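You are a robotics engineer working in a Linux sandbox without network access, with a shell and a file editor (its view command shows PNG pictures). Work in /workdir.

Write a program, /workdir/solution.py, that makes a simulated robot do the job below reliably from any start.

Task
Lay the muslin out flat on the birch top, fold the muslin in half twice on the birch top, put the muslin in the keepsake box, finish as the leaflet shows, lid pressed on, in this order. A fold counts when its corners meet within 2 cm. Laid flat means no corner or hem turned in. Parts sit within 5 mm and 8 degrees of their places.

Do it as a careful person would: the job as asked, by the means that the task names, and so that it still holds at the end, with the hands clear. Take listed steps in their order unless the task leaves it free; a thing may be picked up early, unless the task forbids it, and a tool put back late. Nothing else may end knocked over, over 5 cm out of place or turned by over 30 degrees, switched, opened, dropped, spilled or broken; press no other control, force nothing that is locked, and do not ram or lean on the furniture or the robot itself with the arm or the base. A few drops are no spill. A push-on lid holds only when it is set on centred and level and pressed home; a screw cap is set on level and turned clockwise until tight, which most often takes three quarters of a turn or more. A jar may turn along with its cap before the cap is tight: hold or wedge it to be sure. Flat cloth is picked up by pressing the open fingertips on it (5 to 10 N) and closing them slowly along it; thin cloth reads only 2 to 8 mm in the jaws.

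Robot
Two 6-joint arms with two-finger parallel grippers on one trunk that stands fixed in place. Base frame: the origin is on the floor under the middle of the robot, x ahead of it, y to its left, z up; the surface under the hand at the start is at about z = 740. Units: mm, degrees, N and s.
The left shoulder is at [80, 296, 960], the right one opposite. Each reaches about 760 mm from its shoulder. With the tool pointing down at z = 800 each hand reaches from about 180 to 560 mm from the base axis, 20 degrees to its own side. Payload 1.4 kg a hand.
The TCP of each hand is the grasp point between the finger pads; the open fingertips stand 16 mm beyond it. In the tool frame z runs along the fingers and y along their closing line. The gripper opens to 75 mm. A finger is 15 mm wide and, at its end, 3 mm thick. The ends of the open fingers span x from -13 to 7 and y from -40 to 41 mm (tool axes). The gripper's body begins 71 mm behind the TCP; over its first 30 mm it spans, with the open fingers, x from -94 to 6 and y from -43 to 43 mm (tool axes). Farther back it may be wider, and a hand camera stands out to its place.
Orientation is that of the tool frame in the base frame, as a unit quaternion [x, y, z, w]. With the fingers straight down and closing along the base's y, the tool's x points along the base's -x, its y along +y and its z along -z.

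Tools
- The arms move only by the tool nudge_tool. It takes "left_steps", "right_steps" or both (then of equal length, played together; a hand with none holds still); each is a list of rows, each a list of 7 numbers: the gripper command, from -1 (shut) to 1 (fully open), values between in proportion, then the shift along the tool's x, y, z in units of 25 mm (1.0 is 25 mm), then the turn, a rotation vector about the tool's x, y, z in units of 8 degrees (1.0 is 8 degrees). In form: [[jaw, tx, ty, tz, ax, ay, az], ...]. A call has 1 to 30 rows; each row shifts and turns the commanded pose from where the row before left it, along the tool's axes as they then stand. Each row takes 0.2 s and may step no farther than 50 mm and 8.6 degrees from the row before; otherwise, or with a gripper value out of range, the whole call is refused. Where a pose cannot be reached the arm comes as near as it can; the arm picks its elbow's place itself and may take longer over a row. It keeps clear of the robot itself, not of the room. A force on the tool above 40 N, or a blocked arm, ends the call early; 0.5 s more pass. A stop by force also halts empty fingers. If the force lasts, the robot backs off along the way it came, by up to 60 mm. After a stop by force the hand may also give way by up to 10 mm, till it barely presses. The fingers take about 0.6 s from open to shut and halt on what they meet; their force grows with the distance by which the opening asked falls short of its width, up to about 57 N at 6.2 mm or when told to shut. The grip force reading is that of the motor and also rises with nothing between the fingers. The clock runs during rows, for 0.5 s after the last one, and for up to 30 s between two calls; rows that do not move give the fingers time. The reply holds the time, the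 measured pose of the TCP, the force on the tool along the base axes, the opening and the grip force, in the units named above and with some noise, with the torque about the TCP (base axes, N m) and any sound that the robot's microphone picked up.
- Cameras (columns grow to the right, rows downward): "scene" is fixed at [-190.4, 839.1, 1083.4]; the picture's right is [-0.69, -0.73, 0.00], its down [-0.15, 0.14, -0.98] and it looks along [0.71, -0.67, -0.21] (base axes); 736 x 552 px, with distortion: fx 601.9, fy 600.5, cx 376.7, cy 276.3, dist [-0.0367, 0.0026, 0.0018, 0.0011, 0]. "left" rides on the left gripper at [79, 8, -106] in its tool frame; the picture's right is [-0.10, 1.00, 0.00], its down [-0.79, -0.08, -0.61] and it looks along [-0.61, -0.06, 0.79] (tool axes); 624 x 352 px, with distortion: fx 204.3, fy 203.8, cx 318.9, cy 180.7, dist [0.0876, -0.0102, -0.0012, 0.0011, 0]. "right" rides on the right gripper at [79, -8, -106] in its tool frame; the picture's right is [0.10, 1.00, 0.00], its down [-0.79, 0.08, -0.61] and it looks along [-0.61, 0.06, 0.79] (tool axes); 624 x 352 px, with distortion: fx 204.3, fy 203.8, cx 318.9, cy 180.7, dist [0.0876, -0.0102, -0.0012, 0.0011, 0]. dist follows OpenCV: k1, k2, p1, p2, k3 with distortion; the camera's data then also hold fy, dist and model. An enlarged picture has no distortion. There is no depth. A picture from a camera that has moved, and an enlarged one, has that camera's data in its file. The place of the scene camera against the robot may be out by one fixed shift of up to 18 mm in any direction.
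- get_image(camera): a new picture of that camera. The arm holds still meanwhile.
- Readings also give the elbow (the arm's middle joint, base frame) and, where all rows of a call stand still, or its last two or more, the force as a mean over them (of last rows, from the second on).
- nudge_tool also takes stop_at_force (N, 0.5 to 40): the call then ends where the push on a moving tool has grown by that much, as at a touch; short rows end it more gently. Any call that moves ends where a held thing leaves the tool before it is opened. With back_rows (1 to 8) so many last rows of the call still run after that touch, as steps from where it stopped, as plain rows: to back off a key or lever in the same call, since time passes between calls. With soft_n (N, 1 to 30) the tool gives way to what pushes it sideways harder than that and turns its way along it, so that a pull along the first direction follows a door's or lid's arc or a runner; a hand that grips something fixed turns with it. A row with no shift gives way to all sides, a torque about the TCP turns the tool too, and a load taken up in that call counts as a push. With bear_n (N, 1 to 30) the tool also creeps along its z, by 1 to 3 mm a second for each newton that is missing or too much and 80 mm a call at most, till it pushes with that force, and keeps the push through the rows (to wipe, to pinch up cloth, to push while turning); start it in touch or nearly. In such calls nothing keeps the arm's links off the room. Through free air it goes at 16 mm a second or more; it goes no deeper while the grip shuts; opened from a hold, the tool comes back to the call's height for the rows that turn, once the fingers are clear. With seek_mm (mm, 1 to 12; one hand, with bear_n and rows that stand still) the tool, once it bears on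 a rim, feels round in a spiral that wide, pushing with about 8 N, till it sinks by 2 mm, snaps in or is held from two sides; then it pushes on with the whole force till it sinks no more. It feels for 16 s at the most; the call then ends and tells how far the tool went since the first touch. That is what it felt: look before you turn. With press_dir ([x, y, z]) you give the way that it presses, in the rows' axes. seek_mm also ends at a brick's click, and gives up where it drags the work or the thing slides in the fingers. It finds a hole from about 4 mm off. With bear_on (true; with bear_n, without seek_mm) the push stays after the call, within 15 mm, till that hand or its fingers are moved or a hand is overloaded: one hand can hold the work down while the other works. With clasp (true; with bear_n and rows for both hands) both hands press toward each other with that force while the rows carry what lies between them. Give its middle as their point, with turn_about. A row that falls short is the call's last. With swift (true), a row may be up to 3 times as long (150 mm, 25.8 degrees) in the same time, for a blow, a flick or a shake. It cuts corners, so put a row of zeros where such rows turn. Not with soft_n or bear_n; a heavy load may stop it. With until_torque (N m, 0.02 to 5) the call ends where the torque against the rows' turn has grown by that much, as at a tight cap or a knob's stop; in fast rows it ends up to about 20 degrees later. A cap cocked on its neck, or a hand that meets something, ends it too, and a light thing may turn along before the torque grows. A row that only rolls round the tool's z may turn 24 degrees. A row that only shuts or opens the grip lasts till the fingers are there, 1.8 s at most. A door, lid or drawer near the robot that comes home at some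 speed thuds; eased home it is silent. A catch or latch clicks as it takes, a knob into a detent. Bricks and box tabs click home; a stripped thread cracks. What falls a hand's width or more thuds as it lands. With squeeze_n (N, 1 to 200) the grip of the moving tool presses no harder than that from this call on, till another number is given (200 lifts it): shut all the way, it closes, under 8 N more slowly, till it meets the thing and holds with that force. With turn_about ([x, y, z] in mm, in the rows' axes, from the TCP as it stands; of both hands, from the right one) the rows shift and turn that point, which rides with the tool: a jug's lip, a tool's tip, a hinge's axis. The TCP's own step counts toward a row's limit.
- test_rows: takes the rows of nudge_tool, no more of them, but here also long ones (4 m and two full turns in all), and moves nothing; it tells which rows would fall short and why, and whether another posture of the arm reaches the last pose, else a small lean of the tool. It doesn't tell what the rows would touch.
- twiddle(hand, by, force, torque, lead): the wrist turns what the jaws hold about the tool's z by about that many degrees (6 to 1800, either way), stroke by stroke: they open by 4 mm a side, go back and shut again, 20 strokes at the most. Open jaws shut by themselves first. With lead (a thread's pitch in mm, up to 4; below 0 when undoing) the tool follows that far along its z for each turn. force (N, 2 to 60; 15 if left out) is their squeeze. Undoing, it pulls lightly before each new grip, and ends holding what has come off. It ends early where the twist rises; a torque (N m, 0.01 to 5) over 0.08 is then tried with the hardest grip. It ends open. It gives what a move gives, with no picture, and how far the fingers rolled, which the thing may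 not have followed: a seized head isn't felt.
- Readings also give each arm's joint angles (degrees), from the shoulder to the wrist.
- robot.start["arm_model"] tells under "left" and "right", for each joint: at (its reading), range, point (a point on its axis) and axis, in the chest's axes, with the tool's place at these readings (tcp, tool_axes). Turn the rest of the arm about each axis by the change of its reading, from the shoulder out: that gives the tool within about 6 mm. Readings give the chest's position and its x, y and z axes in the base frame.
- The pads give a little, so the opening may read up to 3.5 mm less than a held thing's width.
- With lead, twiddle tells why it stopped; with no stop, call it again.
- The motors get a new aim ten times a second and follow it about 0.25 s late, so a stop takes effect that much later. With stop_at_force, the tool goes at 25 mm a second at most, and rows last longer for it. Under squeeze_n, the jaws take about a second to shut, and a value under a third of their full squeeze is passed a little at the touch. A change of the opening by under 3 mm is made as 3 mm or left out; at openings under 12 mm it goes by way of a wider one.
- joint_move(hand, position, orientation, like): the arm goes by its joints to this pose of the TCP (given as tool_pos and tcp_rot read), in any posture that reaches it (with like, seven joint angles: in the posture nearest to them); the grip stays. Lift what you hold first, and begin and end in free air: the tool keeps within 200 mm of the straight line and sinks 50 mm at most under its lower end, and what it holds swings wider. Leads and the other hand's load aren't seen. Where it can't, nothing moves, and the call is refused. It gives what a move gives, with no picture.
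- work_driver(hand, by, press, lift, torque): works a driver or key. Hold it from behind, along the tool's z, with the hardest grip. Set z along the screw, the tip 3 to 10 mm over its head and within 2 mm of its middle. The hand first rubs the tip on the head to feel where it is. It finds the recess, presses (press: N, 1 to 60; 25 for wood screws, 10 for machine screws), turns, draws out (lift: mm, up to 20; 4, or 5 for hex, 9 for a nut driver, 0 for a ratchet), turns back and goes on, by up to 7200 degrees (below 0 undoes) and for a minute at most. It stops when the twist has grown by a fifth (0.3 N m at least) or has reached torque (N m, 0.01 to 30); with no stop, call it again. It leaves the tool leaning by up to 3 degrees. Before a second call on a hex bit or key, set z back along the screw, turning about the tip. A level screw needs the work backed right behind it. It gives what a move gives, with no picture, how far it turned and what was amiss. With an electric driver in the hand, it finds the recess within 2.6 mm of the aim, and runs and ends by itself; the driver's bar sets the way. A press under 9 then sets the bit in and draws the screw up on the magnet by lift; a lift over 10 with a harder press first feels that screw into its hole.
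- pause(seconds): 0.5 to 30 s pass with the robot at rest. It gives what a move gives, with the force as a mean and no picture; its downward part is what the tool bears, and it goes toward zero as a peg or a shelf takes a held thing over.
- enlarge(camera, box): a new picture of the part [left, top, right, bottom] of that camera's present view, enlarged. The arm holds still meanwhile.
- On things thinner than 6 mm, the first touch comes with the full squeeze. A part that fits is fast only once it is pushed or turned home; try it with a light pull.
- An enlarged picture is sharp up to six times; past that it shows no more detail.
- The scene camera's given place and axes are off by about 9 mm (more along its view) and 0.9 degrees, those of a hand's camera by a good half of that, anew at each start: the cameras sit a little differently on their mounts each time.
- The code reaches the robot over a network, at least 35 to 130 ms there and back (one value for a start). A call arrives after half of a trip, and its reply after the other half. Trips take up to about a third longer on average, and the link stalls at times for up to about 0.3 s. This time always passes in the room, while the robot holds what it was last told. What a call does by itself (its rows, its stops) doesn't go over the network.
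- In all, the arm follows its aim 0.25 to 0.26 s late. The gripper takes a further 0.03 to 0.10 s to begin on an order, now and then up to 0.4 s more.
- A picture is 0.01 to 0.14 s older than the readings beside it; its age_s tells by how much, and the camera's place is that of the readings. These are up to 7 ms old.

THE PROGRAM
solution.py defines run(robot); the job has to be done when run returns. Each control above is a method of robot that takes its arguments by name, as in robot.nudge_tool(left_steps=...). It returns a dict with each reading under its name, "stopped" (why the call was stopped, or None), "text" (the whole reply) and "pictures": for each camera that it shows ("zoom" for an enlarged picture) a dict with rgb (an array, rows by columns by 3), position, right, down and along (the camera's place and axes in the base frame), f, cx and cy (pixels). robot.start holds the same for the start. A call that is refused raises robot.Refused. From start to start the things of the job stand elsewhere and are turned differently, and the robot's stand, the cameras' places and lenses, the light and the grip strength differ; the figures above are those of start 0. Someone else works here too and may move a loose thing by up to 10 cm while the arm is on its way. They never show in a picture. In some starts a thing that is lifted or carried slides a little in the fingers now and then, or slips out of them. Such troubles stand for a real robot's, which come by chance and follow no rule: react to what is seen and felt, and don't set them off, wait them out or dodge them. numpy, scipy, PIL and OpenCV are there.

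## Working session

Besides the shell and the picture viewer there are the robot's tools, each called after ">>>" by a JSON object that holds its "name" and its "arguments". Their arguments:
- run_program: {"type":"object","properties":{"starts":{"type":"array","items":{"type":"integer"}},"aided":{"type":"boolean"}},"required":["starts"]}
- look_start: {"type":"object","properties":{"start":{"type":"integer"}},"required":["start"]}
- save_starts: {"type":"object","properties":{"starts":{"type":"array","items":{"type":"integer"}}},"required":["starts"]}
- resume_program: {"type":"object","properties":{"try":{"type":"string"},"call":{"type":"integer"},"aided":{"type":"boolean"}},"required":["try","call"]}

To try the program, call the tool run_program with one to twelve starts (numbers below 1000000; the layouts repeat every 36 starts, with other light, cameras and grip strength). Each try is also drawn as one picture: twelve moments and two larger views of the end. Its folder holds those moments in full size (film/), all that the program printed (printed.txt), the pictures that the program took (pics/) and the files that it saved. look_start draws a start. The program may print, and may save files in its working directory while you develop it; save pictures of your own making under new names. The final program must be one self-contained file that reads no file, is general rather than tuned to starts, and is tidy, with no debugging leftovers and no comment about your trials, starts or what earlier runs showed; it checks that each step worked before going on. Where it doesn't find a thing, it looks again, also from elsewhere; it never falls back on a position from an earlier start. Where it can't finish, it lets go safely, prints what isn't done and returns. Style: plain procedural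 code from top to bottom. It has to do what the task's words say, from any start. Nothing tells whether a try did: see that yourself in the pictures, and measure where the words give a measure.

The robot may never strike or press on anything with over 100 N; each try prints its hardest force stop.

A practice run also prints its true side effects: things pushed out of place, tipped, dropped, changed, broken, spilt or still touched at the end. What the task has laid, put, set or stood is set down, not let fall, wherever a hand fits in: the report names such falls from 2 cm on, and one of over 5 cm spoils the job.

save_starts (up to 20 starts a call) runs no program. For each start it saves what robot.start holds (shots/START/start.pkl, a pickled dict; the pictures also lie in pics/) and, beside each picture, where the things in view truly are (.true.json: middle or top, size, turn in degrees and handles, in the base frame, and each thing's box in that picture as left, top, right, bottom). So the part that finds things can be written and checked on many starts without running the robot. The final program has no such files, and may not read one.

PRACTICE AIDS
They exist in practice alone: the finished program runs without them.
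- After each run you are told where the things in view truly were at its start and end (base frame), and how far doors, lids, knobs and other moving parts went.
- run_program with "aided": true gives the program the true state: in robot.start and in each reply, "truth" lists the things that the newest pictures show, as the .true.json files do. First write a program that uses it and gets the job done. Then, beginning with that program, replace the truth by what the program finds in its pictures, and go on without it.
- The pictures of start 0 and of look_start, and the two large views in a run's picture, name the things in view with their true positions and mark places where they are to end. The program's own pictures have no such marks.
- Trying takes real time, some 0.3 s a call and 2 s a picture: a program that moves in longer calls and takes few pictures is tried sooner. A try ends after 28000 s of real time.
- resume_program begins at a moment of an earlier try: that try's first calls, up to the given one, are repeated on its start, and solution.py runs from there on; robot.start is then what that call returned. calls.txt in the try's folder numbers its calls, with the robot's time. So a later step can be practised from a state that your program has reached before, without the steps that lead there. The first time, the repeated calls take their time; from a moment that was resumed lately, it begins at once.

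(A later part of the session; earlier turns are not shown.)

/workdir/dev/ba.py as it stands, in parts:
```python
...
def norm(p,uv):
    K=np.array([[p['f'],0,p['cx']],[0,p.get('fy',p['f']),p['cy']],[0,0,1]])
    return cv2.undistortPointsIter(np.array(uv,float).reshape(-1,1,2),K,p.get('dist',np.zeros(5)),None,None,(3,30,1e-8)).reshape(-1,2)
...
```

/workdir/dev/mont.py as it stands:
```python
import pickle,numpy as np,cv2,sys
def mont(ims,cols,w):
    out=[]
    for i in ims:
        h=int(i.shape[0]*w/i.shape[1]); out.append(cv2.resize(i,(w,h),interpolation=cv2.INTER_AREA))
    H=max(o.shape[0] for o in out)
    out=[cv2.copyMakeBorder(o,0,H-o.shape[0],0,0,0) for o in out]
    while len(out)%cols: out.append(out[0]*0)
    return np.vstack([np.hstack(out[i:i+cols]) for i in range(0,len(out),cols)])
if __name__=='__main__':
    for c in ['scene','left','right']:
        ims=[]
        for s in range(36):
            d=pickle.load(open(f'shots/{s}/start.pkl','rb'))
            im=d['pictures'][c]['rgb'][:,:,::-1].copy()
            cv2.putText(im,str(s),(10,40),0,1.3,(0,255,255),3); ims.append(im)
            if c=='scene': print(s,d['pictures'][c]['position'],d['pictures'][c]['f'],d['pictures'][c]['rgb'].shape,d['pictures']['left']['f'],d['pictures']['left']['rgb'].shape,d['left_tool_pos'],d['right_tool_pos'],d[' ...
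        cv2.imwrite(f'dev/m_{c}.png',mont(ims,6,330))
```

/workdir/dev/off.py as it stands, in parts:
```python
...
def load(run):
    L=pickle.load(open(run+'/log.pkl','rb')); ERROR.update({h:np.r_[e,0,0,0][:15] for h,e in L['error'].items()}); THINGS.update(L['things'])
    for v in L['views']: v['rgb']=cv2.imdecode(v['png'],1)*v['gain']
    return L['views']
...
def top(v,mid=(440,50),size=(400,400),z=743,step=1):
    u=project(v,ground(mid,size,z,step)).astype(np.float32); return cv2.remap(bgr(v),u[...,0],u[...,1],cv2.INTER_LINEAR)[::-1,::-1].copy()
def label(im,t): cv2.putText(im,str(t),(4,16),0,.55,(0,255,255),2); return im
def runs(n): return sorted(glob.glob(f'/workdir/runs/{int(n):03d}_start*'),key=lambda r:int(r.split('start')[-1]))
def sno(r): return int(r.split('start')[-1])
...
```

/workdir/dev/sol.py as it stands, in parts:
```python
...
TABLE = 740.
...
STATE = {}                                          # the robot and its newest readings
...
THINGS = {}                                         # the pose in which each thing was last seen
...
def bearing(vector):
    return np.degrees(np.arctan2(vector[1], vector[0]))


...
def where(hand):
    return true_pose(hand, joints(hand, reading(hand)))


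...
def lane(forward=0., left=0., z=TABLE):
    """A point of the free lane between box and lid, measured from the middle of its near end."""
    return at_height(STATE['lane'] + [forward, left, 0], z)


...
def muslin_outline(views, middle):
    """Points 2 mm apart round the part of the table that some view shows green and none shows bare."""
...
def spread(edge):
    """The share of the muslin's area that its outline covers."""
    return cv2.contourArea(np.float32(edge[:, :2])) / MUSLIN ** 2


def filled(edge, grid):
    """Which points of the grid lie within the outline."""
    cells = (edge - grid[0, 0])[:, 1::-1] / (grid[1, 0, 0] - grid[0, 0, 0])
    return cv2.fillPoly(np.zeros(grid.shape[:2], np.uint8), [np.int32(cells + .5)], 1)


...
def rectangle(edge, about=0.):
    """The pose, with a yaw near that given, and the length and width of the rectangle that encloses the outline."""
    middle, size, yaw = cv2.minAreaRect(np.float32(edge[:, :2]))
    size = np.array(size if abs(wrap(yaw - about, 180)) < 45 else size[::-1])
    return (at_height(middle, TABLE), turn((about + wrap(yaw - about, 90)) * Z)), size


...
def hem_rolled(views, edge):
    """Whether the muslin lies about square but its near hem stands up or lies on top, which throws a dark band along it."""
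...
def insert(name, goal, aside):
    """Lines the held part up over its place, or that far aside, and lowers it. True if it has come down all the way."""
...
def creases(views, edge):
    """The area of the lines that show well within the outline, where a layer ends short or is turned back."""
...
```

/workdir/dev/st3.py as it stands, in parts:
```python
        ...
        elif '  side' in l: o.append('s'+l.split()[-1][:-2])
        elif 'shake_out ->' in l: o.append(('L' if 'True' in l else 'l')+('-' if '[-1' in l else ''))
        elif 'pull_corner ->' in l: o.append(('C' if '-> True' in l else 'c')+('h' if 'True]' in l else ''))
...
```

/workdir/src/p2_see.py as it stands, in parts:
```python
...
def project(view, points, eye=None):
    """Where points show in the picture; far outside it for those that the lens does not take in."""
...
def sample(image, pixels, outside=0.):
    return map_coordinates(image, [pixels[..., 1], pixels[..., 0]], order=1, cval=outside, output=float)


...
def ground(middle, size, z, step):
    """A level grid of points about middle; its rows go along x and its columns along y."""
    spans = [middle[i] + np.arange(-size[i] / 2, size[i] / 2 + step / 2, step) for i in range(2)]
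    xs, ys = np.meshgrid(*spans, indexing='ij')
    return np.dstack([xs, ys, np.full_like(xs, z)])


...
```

```bash
cd /workdir; for s in 119 142 120; do echo "== $s"; grep -E "area|pinch|uncurl|unroll|drag|FLAT|MEET once|shake" runs/131_start$s/out.txt | sed -e 's/tips.*//' -e 's/(array.*//' -e 's/np.float64//' | cut -c1-80 | awk '/area/{printf "\n%s", $0; next} {sub(/^\[[^]]*\] */,""); printf " | %s", $0}' | sed -e 's/pinch True \[[^]]*\]/P/g' -e 's/pinch False \[[^]]*\]/MISS/g' -e 's/ -> None//g' -e 's/shake_out -> //g' | cut -c1-140; echo; done
```

```text
== 119

[111 t128]    area 0.22 size [160.6 175.8]  | P  | True [False]
[145 t174]    area 0.73 size [248. 261.]  | P  | True [False]
[168 t204]    area 0.69 size [232.5 263.4]  | P  | True [True]
[192 t233]    area 0.74 size [250.6 277.1]  | P  | True [False]
[214 t268]    area 0.94 size [262.7 278.2] gaps [5. 2. 5. 2.] off | unroll_hem []
[238 t294]    area 0.99 size [274.3 278.8] gaps [2. 5. 4. 2.] off | FLAT | MISS 
[253 t317]    area 0.94 size [258.4 278.5] gaps [1. 6. 6. 6.] off | P 
[271 t346]    area 0.51 size [138. 279.] gaps [5. 4. 3. 6.] off | MEET once [278. 273.  23.   8. 273. 267.]
[274 t347]    area 0.51 size [138. 279.] gaps [5. 4. 3. 5.] off | P  | True [True]
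[298 t381]    area 0.48 size [201.1 275.6]  | P  | True [False]
[326 t423]    area 0.65 size [207.4 268. ]  | unroll_hem []
[363 t462]    area 0.72 size [226.8 274.8]  | MISS  | False [False]
[378 t481]    area 0.81 size [260.4 269.1]  | P  | True [False]
[401 t523]    area 0.91 size [266.1 273.2] gaps [31.  8.  8. 26.] off | unroll_hem []
[438 t561]    area 0.94 size [272.5 275.6] gaps [20.  5.  6. 25.] off | uncurl ['left', -1, (20.11937163494665)]
[454 t586]    area 0.97 size [270.4 279.9] gaps [22.  1.  3. 26.] off | uncurl ['left', -1, (21.735713764654324)]
[471 t612]    area 0.99 size [276.2 278.2] gaps [ 6.  1.  4. 26.] off | P  | True []
[493 t648]    area 0.94 size [268.9 275.3] gaps [-2. 14.  8.  2.] off | unroll_hem []
[517 t674]    area 1.00 size [271.2 278.5] gaps [ 4.  5.  7. -0.] off | FLAT | P 
[536 t703]    area 0.49 size [134.  278.8] gaps [4. 4. 5. 0.] off | MEET once [276. 272.   4.   7. 277. 273.]
[539 t704]    area 0.49 size [133.9 278.8] gaps [4. 4. 5. 0.] off | P  | True [True]
[563 t738]    area 0.80 size [225.9 276.1]  | unroll_hem []
[587 t764]    area 0.90 size [246.5 278.1]  | P  | True [False]
[611 t801]    area 0.93 size [258.  278.7] gaps [1. 5. 2. 3.] off | unroll_hem []
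[634 t826]    area 0.98 size [273.1 279.3] gaps [4. 3. 1. 5.] off | FLAT | P 
[652 t855]    area 0.52 size [140.6 286.6] gaps [ 1.  2. 13.  5.] off | MEET once [278. 287.  18.  11. 266. 276.]
[655 t857]    area 0.52 size [138.8 287.9] gaps [ 1.  3. 13.  5.] off | P  | True [True]
[679 t891]    area 0.35 size [ 96.7 283.3]  | P  | True [False]
[703 t927]    area 0.40 size [113.8 290. ]  | P  | True [True]
[727 t956]    area 0.83 size [231.8 277.9]  | P  | True [False]
[751 t994]    area 0.80 size [226.2 280.8]  | unroll_hem []
[775 t1024]    area 0.82 size [227.3 278.6]  | P  | True [True]
[799 t1054]    area 0.83 size [229.5 279.5]  | unroll_hem []
[823 t1080]    area 0.88 size [243.  278.5]  | P  | True [False]
[847 t1116]    area 0.81 size [231.1 278.4]  | unroll_hem []
[885 t1160]    area 0.84 size [228.4 279.8]  | P  | True [True]
[909 t1190]    area 0.83 size [232.8 278.7]  | unroll_hem []
[933 t1216]    area 0.89 size [246.3 279.7]  | P  | True [False]
[956 t1256]    area 0.78 size [241.3 278.6]  | P  | True [True]
[979 t1285]    area 0.84 size [232.3 277.2]  | unroll_hem []
[1003 t1311]    area 0.89 size [249.2 279. ]  | P  | True [False]
[1027 t1352]    area 0.83 size [226.1 278.7]  | unroll_hem []
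[1064 t1395]    area 0.84 size [230.6 277.3]  | P  | True [True]
[1088 t1426]    area 0.84 size [231.1 279.7]  | unroll_hem []
[1112 t1452]    area 0.89 size [245.6 283. ]  | P  | True [False]
[1136 t1488]    area 0.80 size [232.  279.6] 

== 142

[109 t123]    area 0.21 size [143.8 174.2]  | !! nudge_tool ['stopped in row 9 (left hand): the held thing left t | MISS  | False [False]
[125 t147]    area 0.21 size [142.1 168.4]  | P  | True [True]
[149 t178]    area 0.48 size [215.1 227.7]  | P  | True [False]
[176 t213]    area 0.86 size [274.3 244.5]  | P  | True [False]
[200 t248]    area 0.86 size [274.2 247. ]  | drag_muslin -> True []
[226 t281]    area 0.77 size [263.3 245.4]  | P 
[244 t311]    area 0.25 size [246.8 121.4]  | P  | True [True]
[269 t342]    area 0.57 size [227.2 272. ]  | P  | True [False]
[292 t376]    area 0.79 size [231.3 272.6]  | unroll_hem []
[315 t406]    area 0.79 size [227.  272.4]  | P  | True [False]
[338 t446]    area 0.96 size [268.8 275.8] gaps [ 9. -2. 11.  8.] off | unroll_hem []
[361 t471]    area 0.98 size [272.8 274.5] gaps [6. 2. 9. 7.] off | FLAT | P 
[379 t495]    area 0.50 size [136.5 277.5] gaps [3. 3. 7. 2.] off | MEET once [260. 270.   5.  11. 257. 267.]
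[382 t496]    area 0.50 size [136.5 277.5] gaps [3. 3. 7. 2.] off | P  | True [True]
[404 t528]    area 0.53 size [206.  279.6]  | P  | True [False]
[427 t565]    area 0.52 size [194.  286.7]  | P  | True [False]
[453 t603]    area 0.73 size [206.  278.9]  | unroll_hem []
[489 t644]    area 0.76 size [215.4 281.3]  | P  | True [False]
[512 t680]    area 0.76 size [216.  274.5]  | unroll_hem []
[536 t711]    area 0.86 size [242.4 277. ]  | P  | True [False]
[559 t744]    area 0.99 size [278.4 276.2] gaps [ 8.  1. 20.  7.] off | P  | True []
[582 t775]    area 0.90 size [246.6 277.1]  | unroll_hem []
[605 t800]    area 0.99 size [272.8 276.9] gaps [13.  6.  5.  2.] off | uncurl ['left', -1, (13.209228147275587)]
[608 t802]    area 0.99 size [272.5 276.9] gaps [13.  6.  5.  2.] off | uncurl ['left', -1, (13.291369665645608)]
[611 t803]    area 0.99 size [272.6 277. ] gaps [13.  6.  5.  2.] off | P  | True []
[633 t838]    area 0.99 size [275.5 277.8] gaps [10.  9. 14.  4.] off | uncurl ['left', -1, (9.875200081808176)] | uncurl ['right', -1, (8.6
[671 t889]    area 1.00 size [273.9 276.1] gaps [ 8. 13. 19.  6.] off | P  | True []
[693 t922]    area 0.91 size [252.3 278.5] gaps [ 8.  1.  9. 11.] off | unroll_hem []
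[718 t948]    area 0.91 size [255.5 276.9] gaps [ 2. -3.  8. 11.] off | P  | True []
[740 t986]    area 1.01 size [277.3 277.2] gaps [ 8.  9. 13.  6.] off | uncurl ['left', 1, (12.54350534484065)]
[757 t1007]    area 1.00 size [274.9 276.7] gaps [ 9.  8. 19.  4.] off | uncurl ['left', -1, (9.105316063562494)] | uncurl ['left', 1, (18.8
[789 t1051]    area 1.00 size [276.1 275.7] gaps [ 7.  9. 18.  6.] off | P  | True []
[812 t1086]    area 1.00 size [275.4 277.5] gaps [20. 13.  7. 10.] off | uncurl ['left', -1, (19.970354100235916)] | !! nudge_tool ["right h
[861 t1148]    area 0.99 size [274.3 274.3] gaps [13.  5.  8.  9.] off | FLAT | P 
[879 t1176]    area 0.51 size [137.7 279. ] gaps [ 4.  1. 10.  6.] off | MEET once [262. 272.  12.  11. 251. 261.] | drag_muslin -> False []

== 120

[115 t130]    area 0.21 size [142.5 158. ]  | P  | True [False]
[152 t180]    area 0.49 size [311.3 186.5]  | P  | True [False]
[177 t222]    area 0.80 size [236.8 272.6]  | unroll_hem []
[201 t253]    area 0.86 size [246.7 273.7]  | P  | True [False]
[225 t284]    area 0.98 size [273.2 278.5] gaps [11.  2. 10. 31.] off | uncurl ['left', -1, (11.14613778030164)] | uncurl ['right', 1, (30.8
[254 t323]    area 0.98 size [274.4 278.1] gaps [11.  3.  9. 32.] off | uncurl ['left', -1, (11.040914367086303)] | uncurl ['right', 1, (31.
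[284 t363]    area 0.99 size [274.5 277.2] gaps [ 9.  2.  9. 33.] off | P  | True []
[307 t405]    area 0.80 size [236.3 278.3]  | unroll_hem []
[331 t435]    area 0.82 size [240.1 276.3]  | P  | True [False]
[354 t472]    area 0.99 size [271.3 278. ] gaps [12.  5.  5. 10.] off | uncurl ['left', -1, (12.367509105975406)] | uncurl ['right', 1, (9.9
[384 t512]    area 0.99 size [274.2 276.4] gaps [10.  6.  6. 10.] off | FLAT | P 
[403 t542]    area 0.50 size [138.2 278.5] gaps [5. 6. 6. 3.] off | MEET once [ 18. 273. 270. 255. 252.  16.]
[406 t543]    area 0.50 size [138.1 278.8] gaps [5. 5. 6. 4.] off | P  | True [True]
[429 t577]    area 0.86 size [238.5 277. ]  | unroll_hem []
[453 t607]    area 0.91 size [248.4 277.5]  | P  | True [False]
[476 t644]    area 1.00 size [273.3 278.1] gaps [ 9.  1.  6. 17.] off | uncurl ['left', -1, (9.228220881265916)] | uncurl ['right', 1, (17.1
[506 t683]    area 1.00 size [274.7 278. ] gaps [10.  2.  6. 21.] off | uncurl ['left', -1, (9.822894591743076)] | uncurl ['right', 1, (20.5
[534 t720]    area 1.01 size [276.1 278.2] gaps [ 7.  1.  5. 24.] off | P  | True []
[557 t760]    area 0.91 size [259.9 276.5] gaps [6. 4. 8. 4.] off | unroll_hem []
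[581 t791]    area 1.00 size [274.9 277.6] gaps [ 3. 17.  7.  5.] off | uncurl ['right', -1, (16.99347950242133)]
[598 t816]    area 1.00 size [274.4 278. ] gaps [ 3. 24.  9.  5.] off | uncurl ['right', -1, (23.999983711654554)]
[615 t840]    area 1.00 size [282.2 276.1] gaps [14. 25.  8.  6.] off | P  | True []
[638 t877]    area 1.00 size [275.8 277.5] gaps [10.  3. -1. 22.] off | uncurl ['left', -1, (9.716855766532477)] | uncurl ['right', 1, (21.5
[667 t915]    area 1.01 size [275.5 276.9] gaps [ 7.  2.  0. 17.] off | uncurl ['right', 1, (17.086228092590122)]
[686 t937]    area 1.01 size [274.8 277.3] gaps [ 7.  2.  0. 16.] off | P  | True []
[710 t974]    area 0.92 size [257.9 281.2] gaps [0. 9. 6. 3.] off | unroll_hem []
[734 t1001]    area 1.00 size [275.8 277.4] gaps [ 8. 20.  6.  3.] off | uncurl ['right', -1, (19.506111036464453)]
[751 t1025]    area 1.02 size [278.4 277.8] gaps [7. 8. 5. 3.] off | P  | True []
[774 t1062]    area 1.01 size [275.1 277.7] gaps [ 9.  3.  3. 10.] off | uncurl ['left', -1, (9.002108295113224)] | uncurl ['right', 1, (10.
[803 t1100]    area 1.00 size [272.9 277.1] gaps [ 7.  3.  4. 15.] off | FLAT | P 
[822 t1131]    area 0.51 size [138.2 280.2] gaps [3. 4. 3. 5.] off | MEET once [ 14. 276. 272. 262. 258.   5.] | drag_muslin -> True [] | dr
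```

```bash
cd /workdir; cat dev/vl3.py | head -40; sed -n 1,200p dev/dbg.py | grep -n -E "views|def picture|pickle" | head -20; python - <<'E'
import sys; sys.path.insert(0,'dev')
from off import *
V=load('runs/131_start119'); print(len(V), V[40].keys()); print([(v.get('call'),v.get('tag')) for v in V[30:50]])
E
```

```text
from off import *
# vl3.py RUN s:a:b,s:a:b N   sequence of looks, with the pinch places
import re
ims=[]; N=int(sys.argv[3])
for sk in sys.argv[2].split(','):
    s,A,B=map(int,sk.split(':')); r=f'../runs/{int(sys.argv[1]):03d}_start{s}'; V=load(r); O=[v for v in V if 'see_muslin' in v['tag']]
    STATE.update(pickle.load(open(r+'/log.pkl','rb'))['state']); mid=lane(170); P={}; n=-1
    for l in open(r+'/out.txt'):
        if ' look ' in l and 'muslin' in l: n=int(l.split('look ')[1].split()[0])
        if '  pinch ' in l: P[n]=('True' in l,[[float(x) for x in m] for m in re.findall(r'array\(\[ *(-?[\d.]+), *(-?[\d.]+), *[\d.]+\]\), (-?\d+)',l)])
    for k in range(A,min(B,len(O)//2)):
        m=O[2*k+1]['truth']['muslin']; a,b=(top(v,mid,(480,480),743) for v in O[2*k:2*k+2])
        im=np.where(((a.max(2)>70)&((np.arange(481)[None]<240)|(b.max(2)<70)))[...,None],a,b).copy(); im=np.clip((im.astype(float)-40)*1.3,0,255).astype(np.uint8)
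        px=lambda p:(int(240-(p[1]-mid[1])),int(240-(p[0]-mid[0])))
        for j,c in enumerate(m['own_corners']): cv2.circle(im,px(c),4,(0,0,255),-1); cv2.putText(im,f'{j}',px(c),0,1,(0,0,255),2)
        ok,ps=P.get(k,(0,[]))
        for x,y,w in ps: cv2.line(im,px(np.array([x,y,0])+19*heading(w+90)),px(np.array([x,y,0])-19*heading(w+90)),(255,0,0) if ok else (255,0,255),4)
        cv2.putText(im,f"{s}.{k} {m.get('lies_open')}",(4,470),0,1.2,(0,255,255),3); ims.append(im)
cv2.imwrite("a.png",mont(ims,N,1380//N))
4:import pickle, time, traceback
7:DBG = {'views': [], 'calls': 0, 'truth': {}, 'marks': {}}
29:    DBG['views'].append(dict({k: w for k, w in v.items() if k != 'rgb'}, png=cv2.imencode('.png', shot['rgb'])[1], gain=BALANCE[hand], call=DBG['calls'],
39:    DBG['marks'][name] = pickle.dumps(dict(call=DBG['calls'], AIM=AIM, JAW=JAW, ERROR=ERROR, THINGS=THINGS, BALANCE=BALANCE, MOUNT=MOUNT, STATE={k: v for k, v in STATE.items() if k not in ('robot', 'reply')})); say('MARK', name)
41:    d = pickle.loads(blob); STATE.update(robot=robot, reply=robot.start)
50:        pickle.dump(dict(views=DBG['views'], error=ERROR, things=THINGS, mount=MOUNT, marks=DBG['marks'], state={k: v for k, v in STATE.items() if k not in ('robot', 'reply')}, extra=DBG.get('extra')), open('log.pkl', 'wb'))
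120 dict_keys(['hand', 'joints', 'mount', 'focal', 'centre', 'dist', 'png', 'gain', 'call', 'tag', 'truth', 'things', 'jaw', 't', 'rgb'])
[(144, ['g', 'flatten', 'g', 'g', 'see_muslin']), (145, ['g', 'flatten', 'g', 'g', 'see_muslin']), (167, ['g', 'flatten', 'g', 'g', 'see_muslin']), (168, ['g', 'flatten', 'g', 'g', 'see_muslin']), (191, ['g', 'flatten', 'g', 'g', 'see_muslin']), (192, ['g', 'flatten', 'g', 'g', 'see_muslin']), (213, ['g', 'flatten', 'g', 'g', 'see_muslin']), (214, ['g', 'flatten', 'g', 'g', 'see_muslin']), (237, ['g', 'flatten', 'g', 'g', 'see_muslin']), (238, ['g', 'flatten', 'g', 'g', 'see_muslin']), (252, ['fold_once', 'pinch_middle', 'g', 'g', 'see_muslin']), (253, ['fold_once', 'pinch_middle', 'g', 'g', 'see_muslin']), (270, ['_run_code', 'pack_muslin', 'g', 'g', 'see_muslin']), (271, ['_run_code', 'pack_muslin', 'g', 'g', 'see_muslin']), (273, ['g', 'flatten', 'g', 'g', 'see_muslin']), (274, ['g', 'flatten', 'g', 'g', 'see_muslin']), (297, ['g', 'flatten', 'g', 'g', 'see_muslin']), (298, ['g', 'flatten', 'g', 'g', 'see_muslin']), (325, ['g', 'flatten', 'g', 'g', 'see_muslin']), (326, ['g', 'flatten', 'g', 'g', 'see_muslin'])]
```

```bash
cd /workdir/dev; cat > v131.py <<'E'
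from off import *
ims=[]
for n in (130,131):
  for r in runs(n):
    V=load(r); STATE.update(pickle.load(open(r+'/log.pkl','rb'))['state']); mid=lane(110)
    O=[v for v in V if 'see_muslin' in v['tag'] and 'pack_muslin' in v['tag'] and 'flatten' not in v['tag']]
    for k in range(len(O)//2):
        vs=O[2*k:2*k+2]; edge=muslin_outline(vs,lane(120)); m=vs[1]['truth']['muslin']; C=np.array(m['own_corners'])
        D=np.linalg.norm(C[:,None]-C,axis=-1); D=np.sort(D[np.triu_indices(4,1)])[:2]
        c=creases(vs,edge); print(n,sno(r),k,c,D,rectangle(edge)[1])
        if c<90 and D.max()<18: continue
        grid=ground(edge.mean(0),(340,340),TABLE+5,1.)
        inner=cv2.distanceTransform(filled(edge,grid),cv2.DIST_L2,5)>12
        levels=[np.log(sample(v['rgb'][...,1],project(v,grid))+.05) for v in vs]
        sl=[np.hypot(*np.gradient(cv2.GaussianBlur(l,(0,0),1.5))) for l in levels]
        mk=(inner&(np.max(sl,0)>.017))[::-1,::-1]
        mid=edge.mean(0)
        a,b=(top(v,mid,(340,340),745) for v in vs)
        im=np.where(((a.max(2)>70)&((np.arange(341)[None]<170)|(b.max(2)<70)))[...,None],a,b).copy(); im=np.clip((im.astype(float)-40)*1.3,0,255).astype(np.uint8)
        im2=im.copy(); im2[mk]=(255,0,255)
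        px=lambda p:(int(170-(p[1]-mid[1])),int(170-(p[0]-mid[0])))
        for j,cc in enumerate(C): cv2.circle(im2,px(cc),3,(0,0,255),-1)
        im=np.vstack([im[80:260],im2[80:260]]); label(im,f'{sno(r)}.{k} c{c} {D.round()}'); ims.append(im)
cv2.imwrite('a.png',mont(ims,4,345))
E
python v131.py; python vl3.py 131 119:19:31 4 && cp a.png b.png; python v131.py >/dev/null
```

```text
130 72 0 235 [ 3.7 25.8] [136.8 280.9]
130 72 1 31 [ 5.8 12.4] [133.5 280.5]
130 74 0 125 [ 3.7 17.9] [138.  280.5]
130 76 0 405 [11.2 26.4] [138.7 286.2]
130 76 1 2 [ 4.6 18.8] [139.1 279.1]
130 79 0 0 [13.2 13.9] [138.  280.5]
130 81 0 0 [1.4 2. ] [139.  280.6]
130 87 0 372 [ 9.5 29. ] [139.1 279.3]
130 87 1 0 [ 7.5 22.6] [138.3 280.1]
130 89 0 278 [ 8.4 16.7] [138.  280.5]
130 89 1 0 [5.7 7. ] [138.  280.5]
130 92 0 21 [12.8 12.8] [140.5 281.2]
130 92 1 6 [ 5.7 22.6] [138.4 279.2]
130 94 0 203 [13.9 14.1] [139.5 279. ]
130 94 1 0 [11.9 19.5] [139.5 280.5]
130 96 0 0 [17.  18.2] [138.  277.5]
130 99 0 1 [6.8 8.6] [141.6 279.7]
131 109 0 1 [ 7.8 19.1] [139.  278.2]
131 109 1 12 [6.8 7.3] [141.1 279.3]
131 111 0 0 [ 6.7 19.5] [136.5 280.5]
131 113 0 349 [20.4 25.8] [139.5 285. ]
131 113 1 0 [6.3 7.1] [138.1 278.2]
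131 114 0 0 [5.8 7.3] [140.1 279.2]
131 116 0 35 [ 5.1 14. ] [138.2 279.4]
131 119 0 719 [ 8.1 22.9] [138. 279.]
131 119 1 496 [3.7 7.3] [134.  278.8]
131 119 2 406 [11.  17.8] [140.6 286.6]
131 120 0 267 [15.7 18.5] [138.2 278.5]
131 120 1 97 [ 5.4 13.9] [138.2 280.2]
131 122 0 4 [17.7 20.7] [137.  279.2]
131 138 0 0 [4.4 5.9] [136.5 279. ]
131 141 0 0 [ 4.2 12.1] [136.6 279.3]
131 142 0 352 [ 5.2 11.2] [136.5 277.5]
131 142 1 47 [11.2 12.1] [137.7 279. ]
131 143 0 0 [ 6.3 13.2] [138. 282.]
```

View /workdir/dev/a.png

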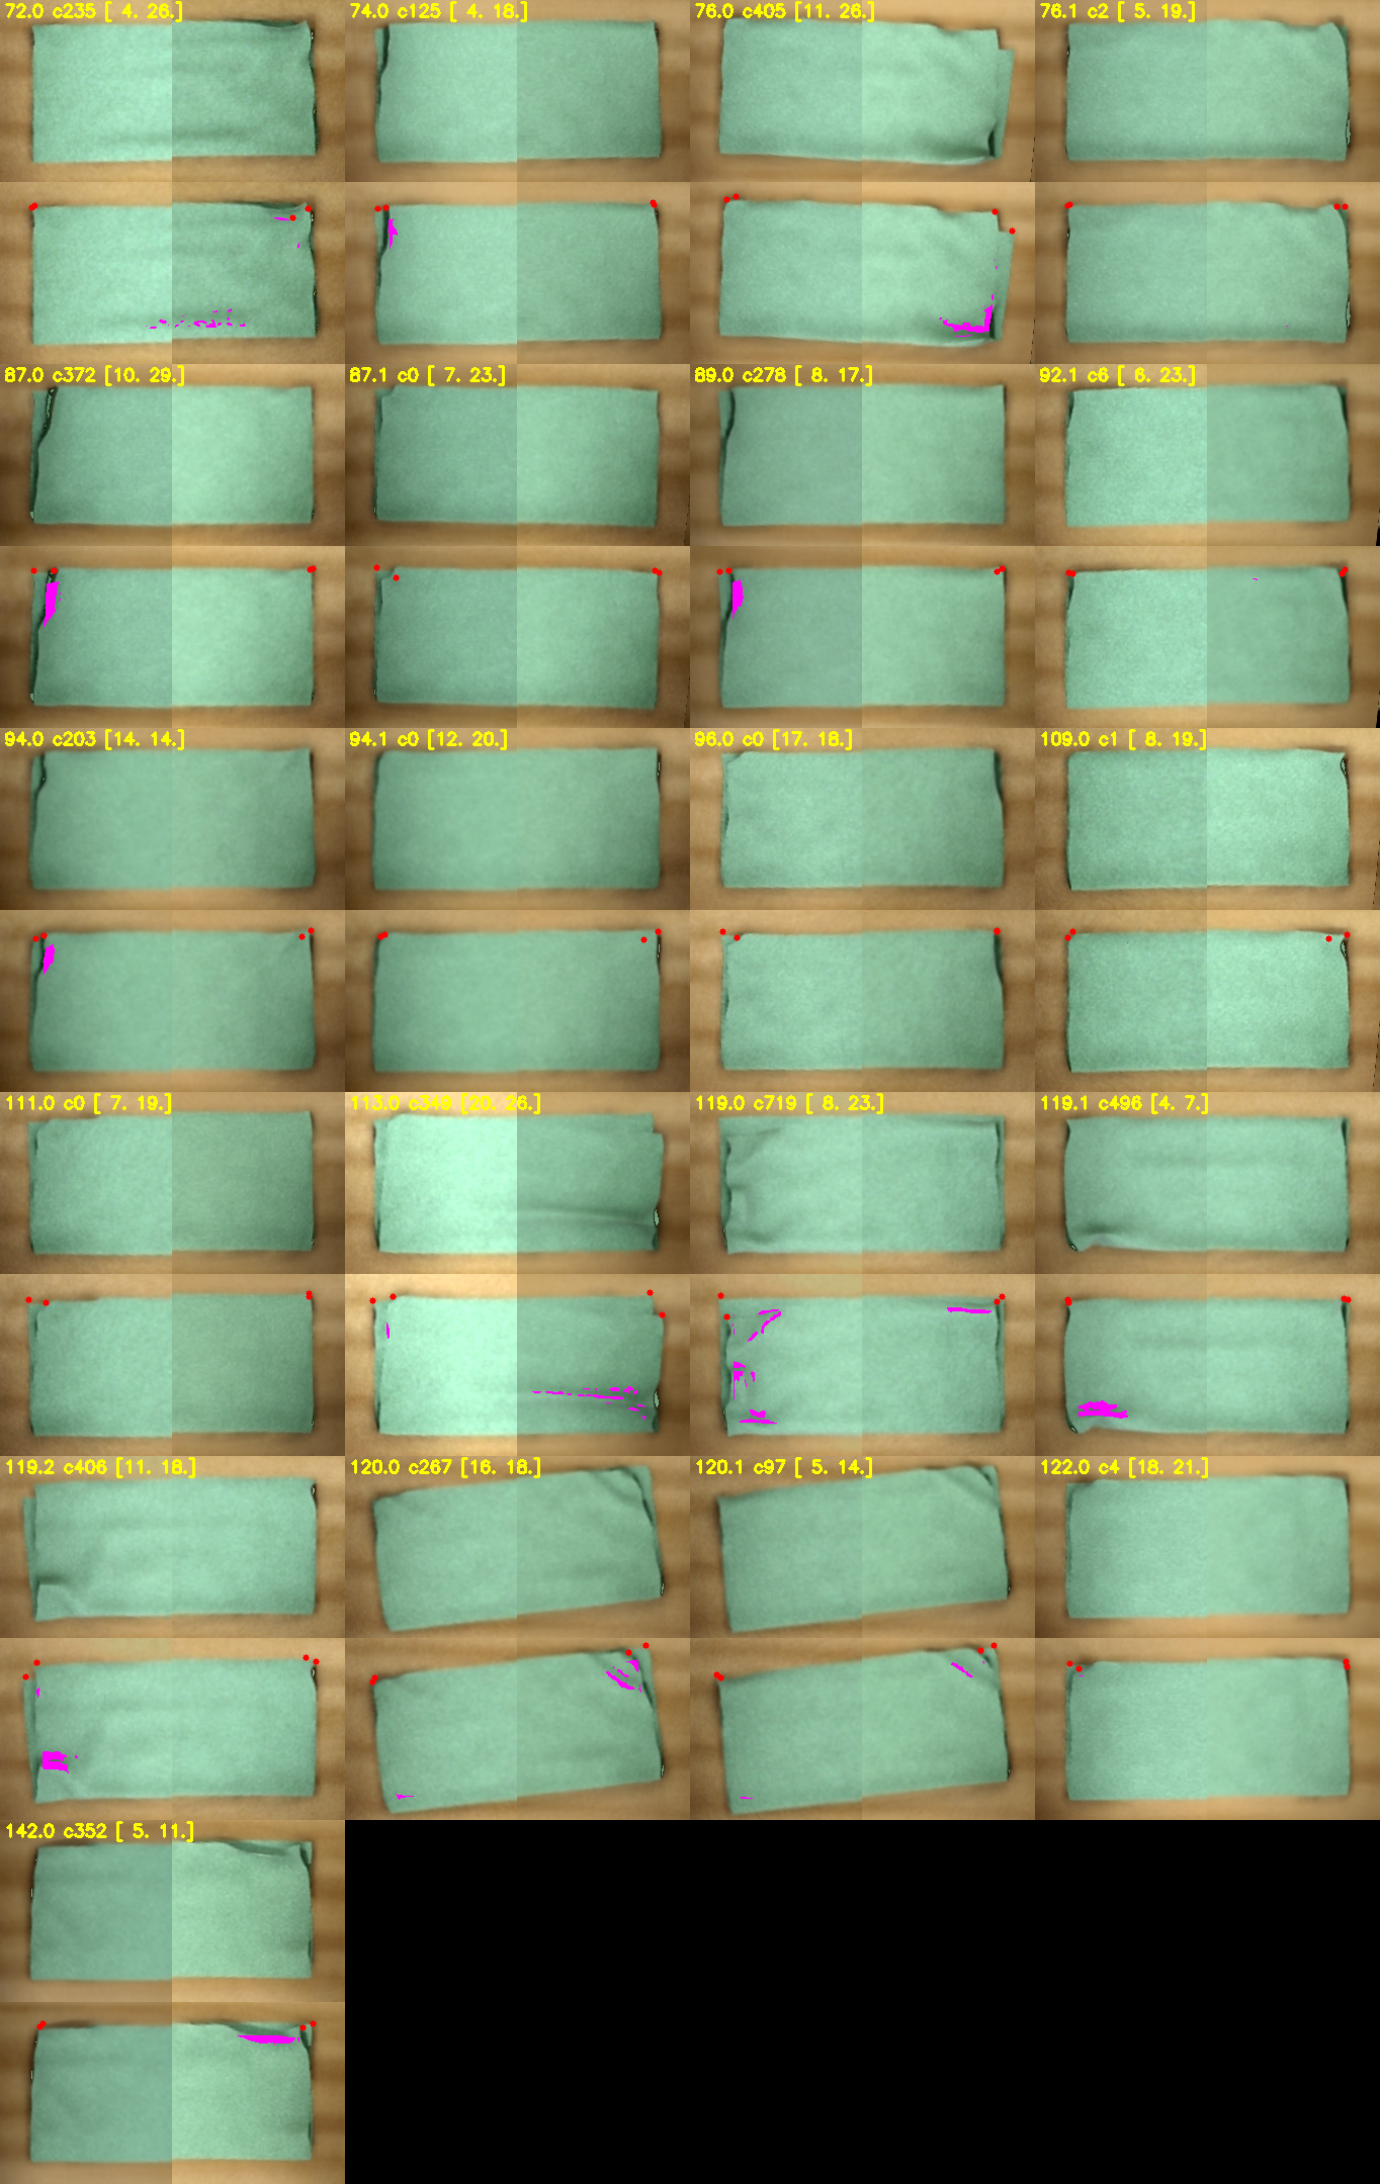

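View /workdir/dev/b.png

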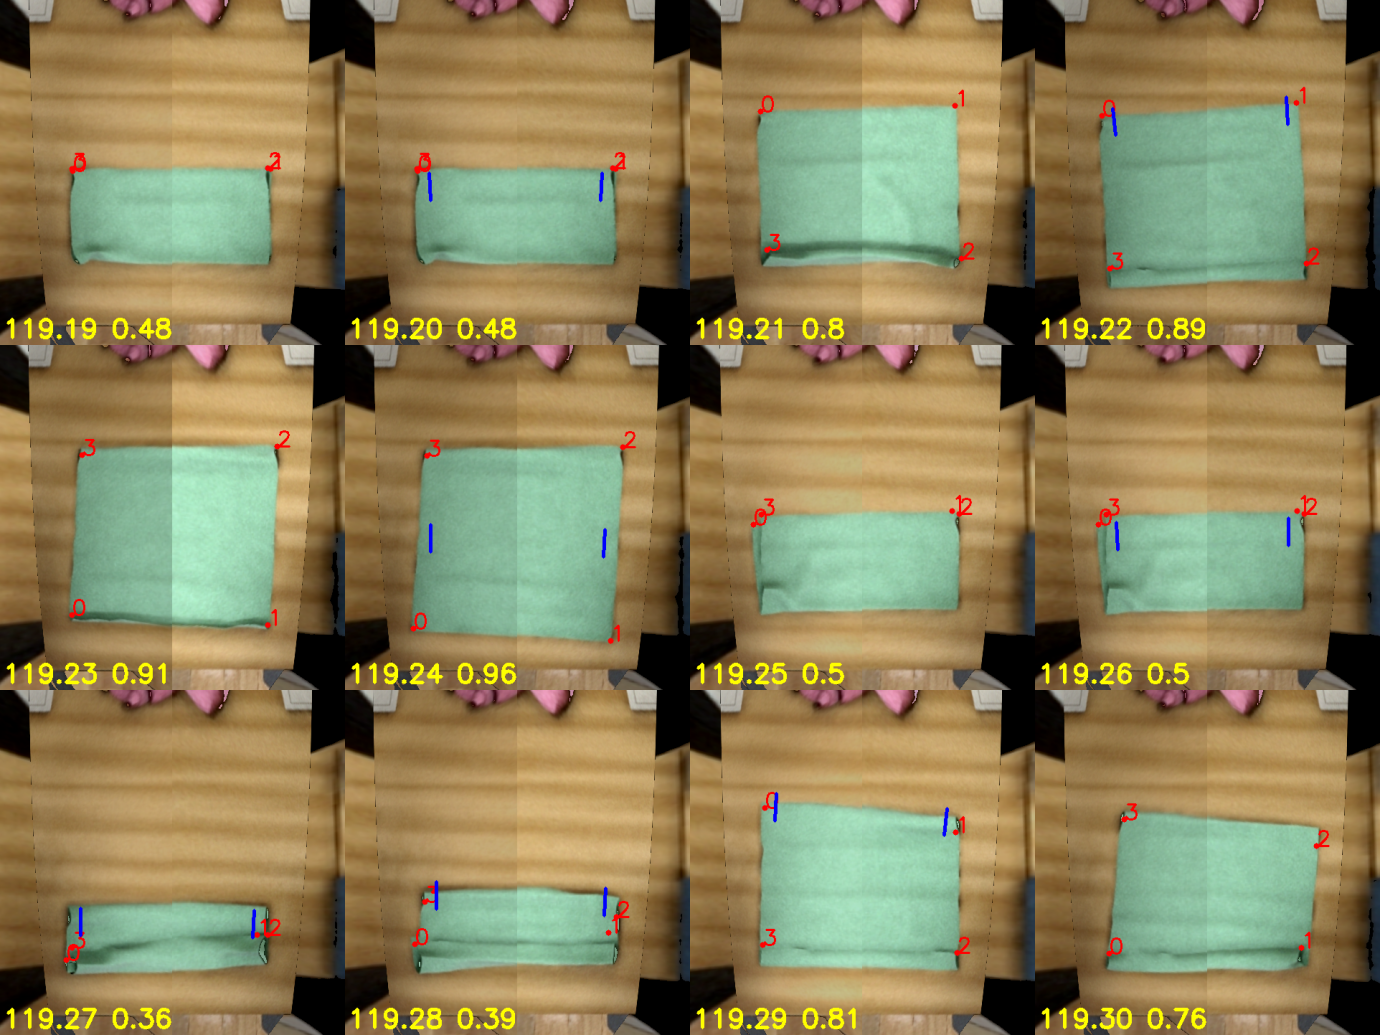

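```bash
cd /workdir/dev; cat > v132.py <<'E'
from off import *
ims=[]
for n in (130,131):
  for r in runs(n):
    V=load(r); L=pickle.load(open(r+'/log.pkl','rb')); STATE.update(L['state'])
    O=[v for v in V if 'stowed' in v['tag'] and 'find' not in v['tag'] and 'locate' not in v['tag']]
    if O:
        vs=O[-2:]; THINGS.update(vs[1]['things']); b=THINGS['box']; edge=muslin_outline(vs,b[0]); m=vs[1]['truth']['muslin']; C=np.array(m['own_corners'])
        D=np.linalg.norm(C[:,None]-C,axis=-1).max(); Dxy=np.linalg.norm((C[:,None]-C)[...,:2],axis=-1).max()
        c=creases(vs,edge); sz=rectangle(edge)[1]; print(n,sno(r),c,round(D),round(Dxy),sz,round(spread(edge),3),round(spread(edge)*271**2/sz.prod(),2),round(bearing(rectangle(edge)[0][1][:,0])))
        mid=b[0]; im=top(vs[1],mid,(230,230),750); im=np.clip((im.astype(float)-40)*1.3,0,255).astype(np.uint8)
        px=lambda p:(int(115-(p[1]-mid[1])),int(115-(p[0]-mid[0])))
        for j,cc in enumerate(C): cv2.circle(im,px(cc),2,(0,0,255),-1)
        label(im,f'{sno(r)} c{c} {D:.0f} {Dxy:.0f}'); ims.append(im)
    O=[v for v in V if 'see_muslin' in v['tag']]; out=open(r+'/out.txt').read().split('\n'); k=-1
    for l in out:
        if ' look ' in l and 'muslin' in l: k=int(l.split('look ')[1].split()[0])
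        if 'unroll_hem ->' in l and 2*k+3<len(O):
            a,b=O[2*k:2*k+2],O[2*k+2:2*k+4]; ea,eb=muslin_outline(a,lane(120)),muslin_outline(b,lane(120))
            if spread(eb)<.93: print('      unroll',sno(r),k,round(spread(ea),2),round(spread(eb),2),hem_rolled(b,eb))
cv2.imwrite('a.png',mont(ims,5,276))
E
python v132.py
```

```text
130 72 1366 16 15 [145.9 146.4] 0.267 0.92 13
130 74 676 9 6 [148.3 146.2] 0.262 0.89 13
130 76 377 11 8 [143.7 140.4] 0.241 0.88 7
      unroll 76 16 0.81 0.9 True
130 79 2112 37 32 [141.4 151.7] 0.233 0.8 26
130 81 779 9 9 [151.7 149.4] 0.268 0.87 15
130 87 806 25 23 [143.9 147.7] 0.259 0.89 15
      unroll 87 7 0.8 0.88 False
130 89 1282 26 24 [152.4 143.5] 0.273 0.92 12
      unroll 89 5 0.87 0.92 False
130 92 1703 23 23 [152.1 152.2] 0.279 0.89 14
      unroll 92 6 0.86 0.86 False
130 94 875 16 15 [149.2 148.9] 0.277 0.91 15
      unroll 94 7 0.87 0.92 False
130 96 2291 35 33 [147.6 146.1] 0.246 0.84 24
130 99 1489 15 15 [149.7 147.3] 0.254 0.84 8
      unroll 109 28 0.86 0.88 True
131 111 914 17 17 [149.5 143.4] 0.267 0.91 10
      unroll 113 13 0.87 0.91 False
      unroll 113 15 0.8 0.9 True
      unroll 113 27 0.74 0.79 True
      unroll 113 30 0.81 0.83 True
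      unroll 113 36 0.85 0.86 True
131 114 940 23 19 [145.7 143.7] 0.262 0.92 7
131 116 1349 18 16 [145.8 147.6] 0.263 0.9 14
      unroll 119 10 0.65 0.72 False
      unroll 119 21 0.8 0.9 True
      unroll 119 30 0.8 0.82 True
      unroll 119 32 0.83 0.88 True
      unroll 119 34 0.81 0.84 True
      unroll 119 36 0.83 0.89 True
      unroll 119 39 0.84 0.89 True
      unroll 119 41 0.83 0.84 True
      unroll 119 43 0.84 0.89 True
      unroll 120 2 0.8 0.86 False
      unroll 120 7 0.8 0.82 True
      unroll 120 13 0.86 0.91 False
131 122 1064 22 20 [146.2 145.7] 0.26 0.9 14
131 138 2992 22 22 [143.4 155.1] 0.265 0.88 18
131 141 1633 39 31 [145.6 151.6] 0.269 0.9 16
131 142 7206 176 176 [196.3 146.5] 0.295 0.75 -39
      unroll 142 8 0.79 0.79 False
      unroll 142 16 0.73 0.76 True
      unroll 142 18 0.76 0.86 False
      unroll 142 27 0.91 0.91 True
131 143 555 13 12 [149.  148.3] 0.27 0.9 9
```

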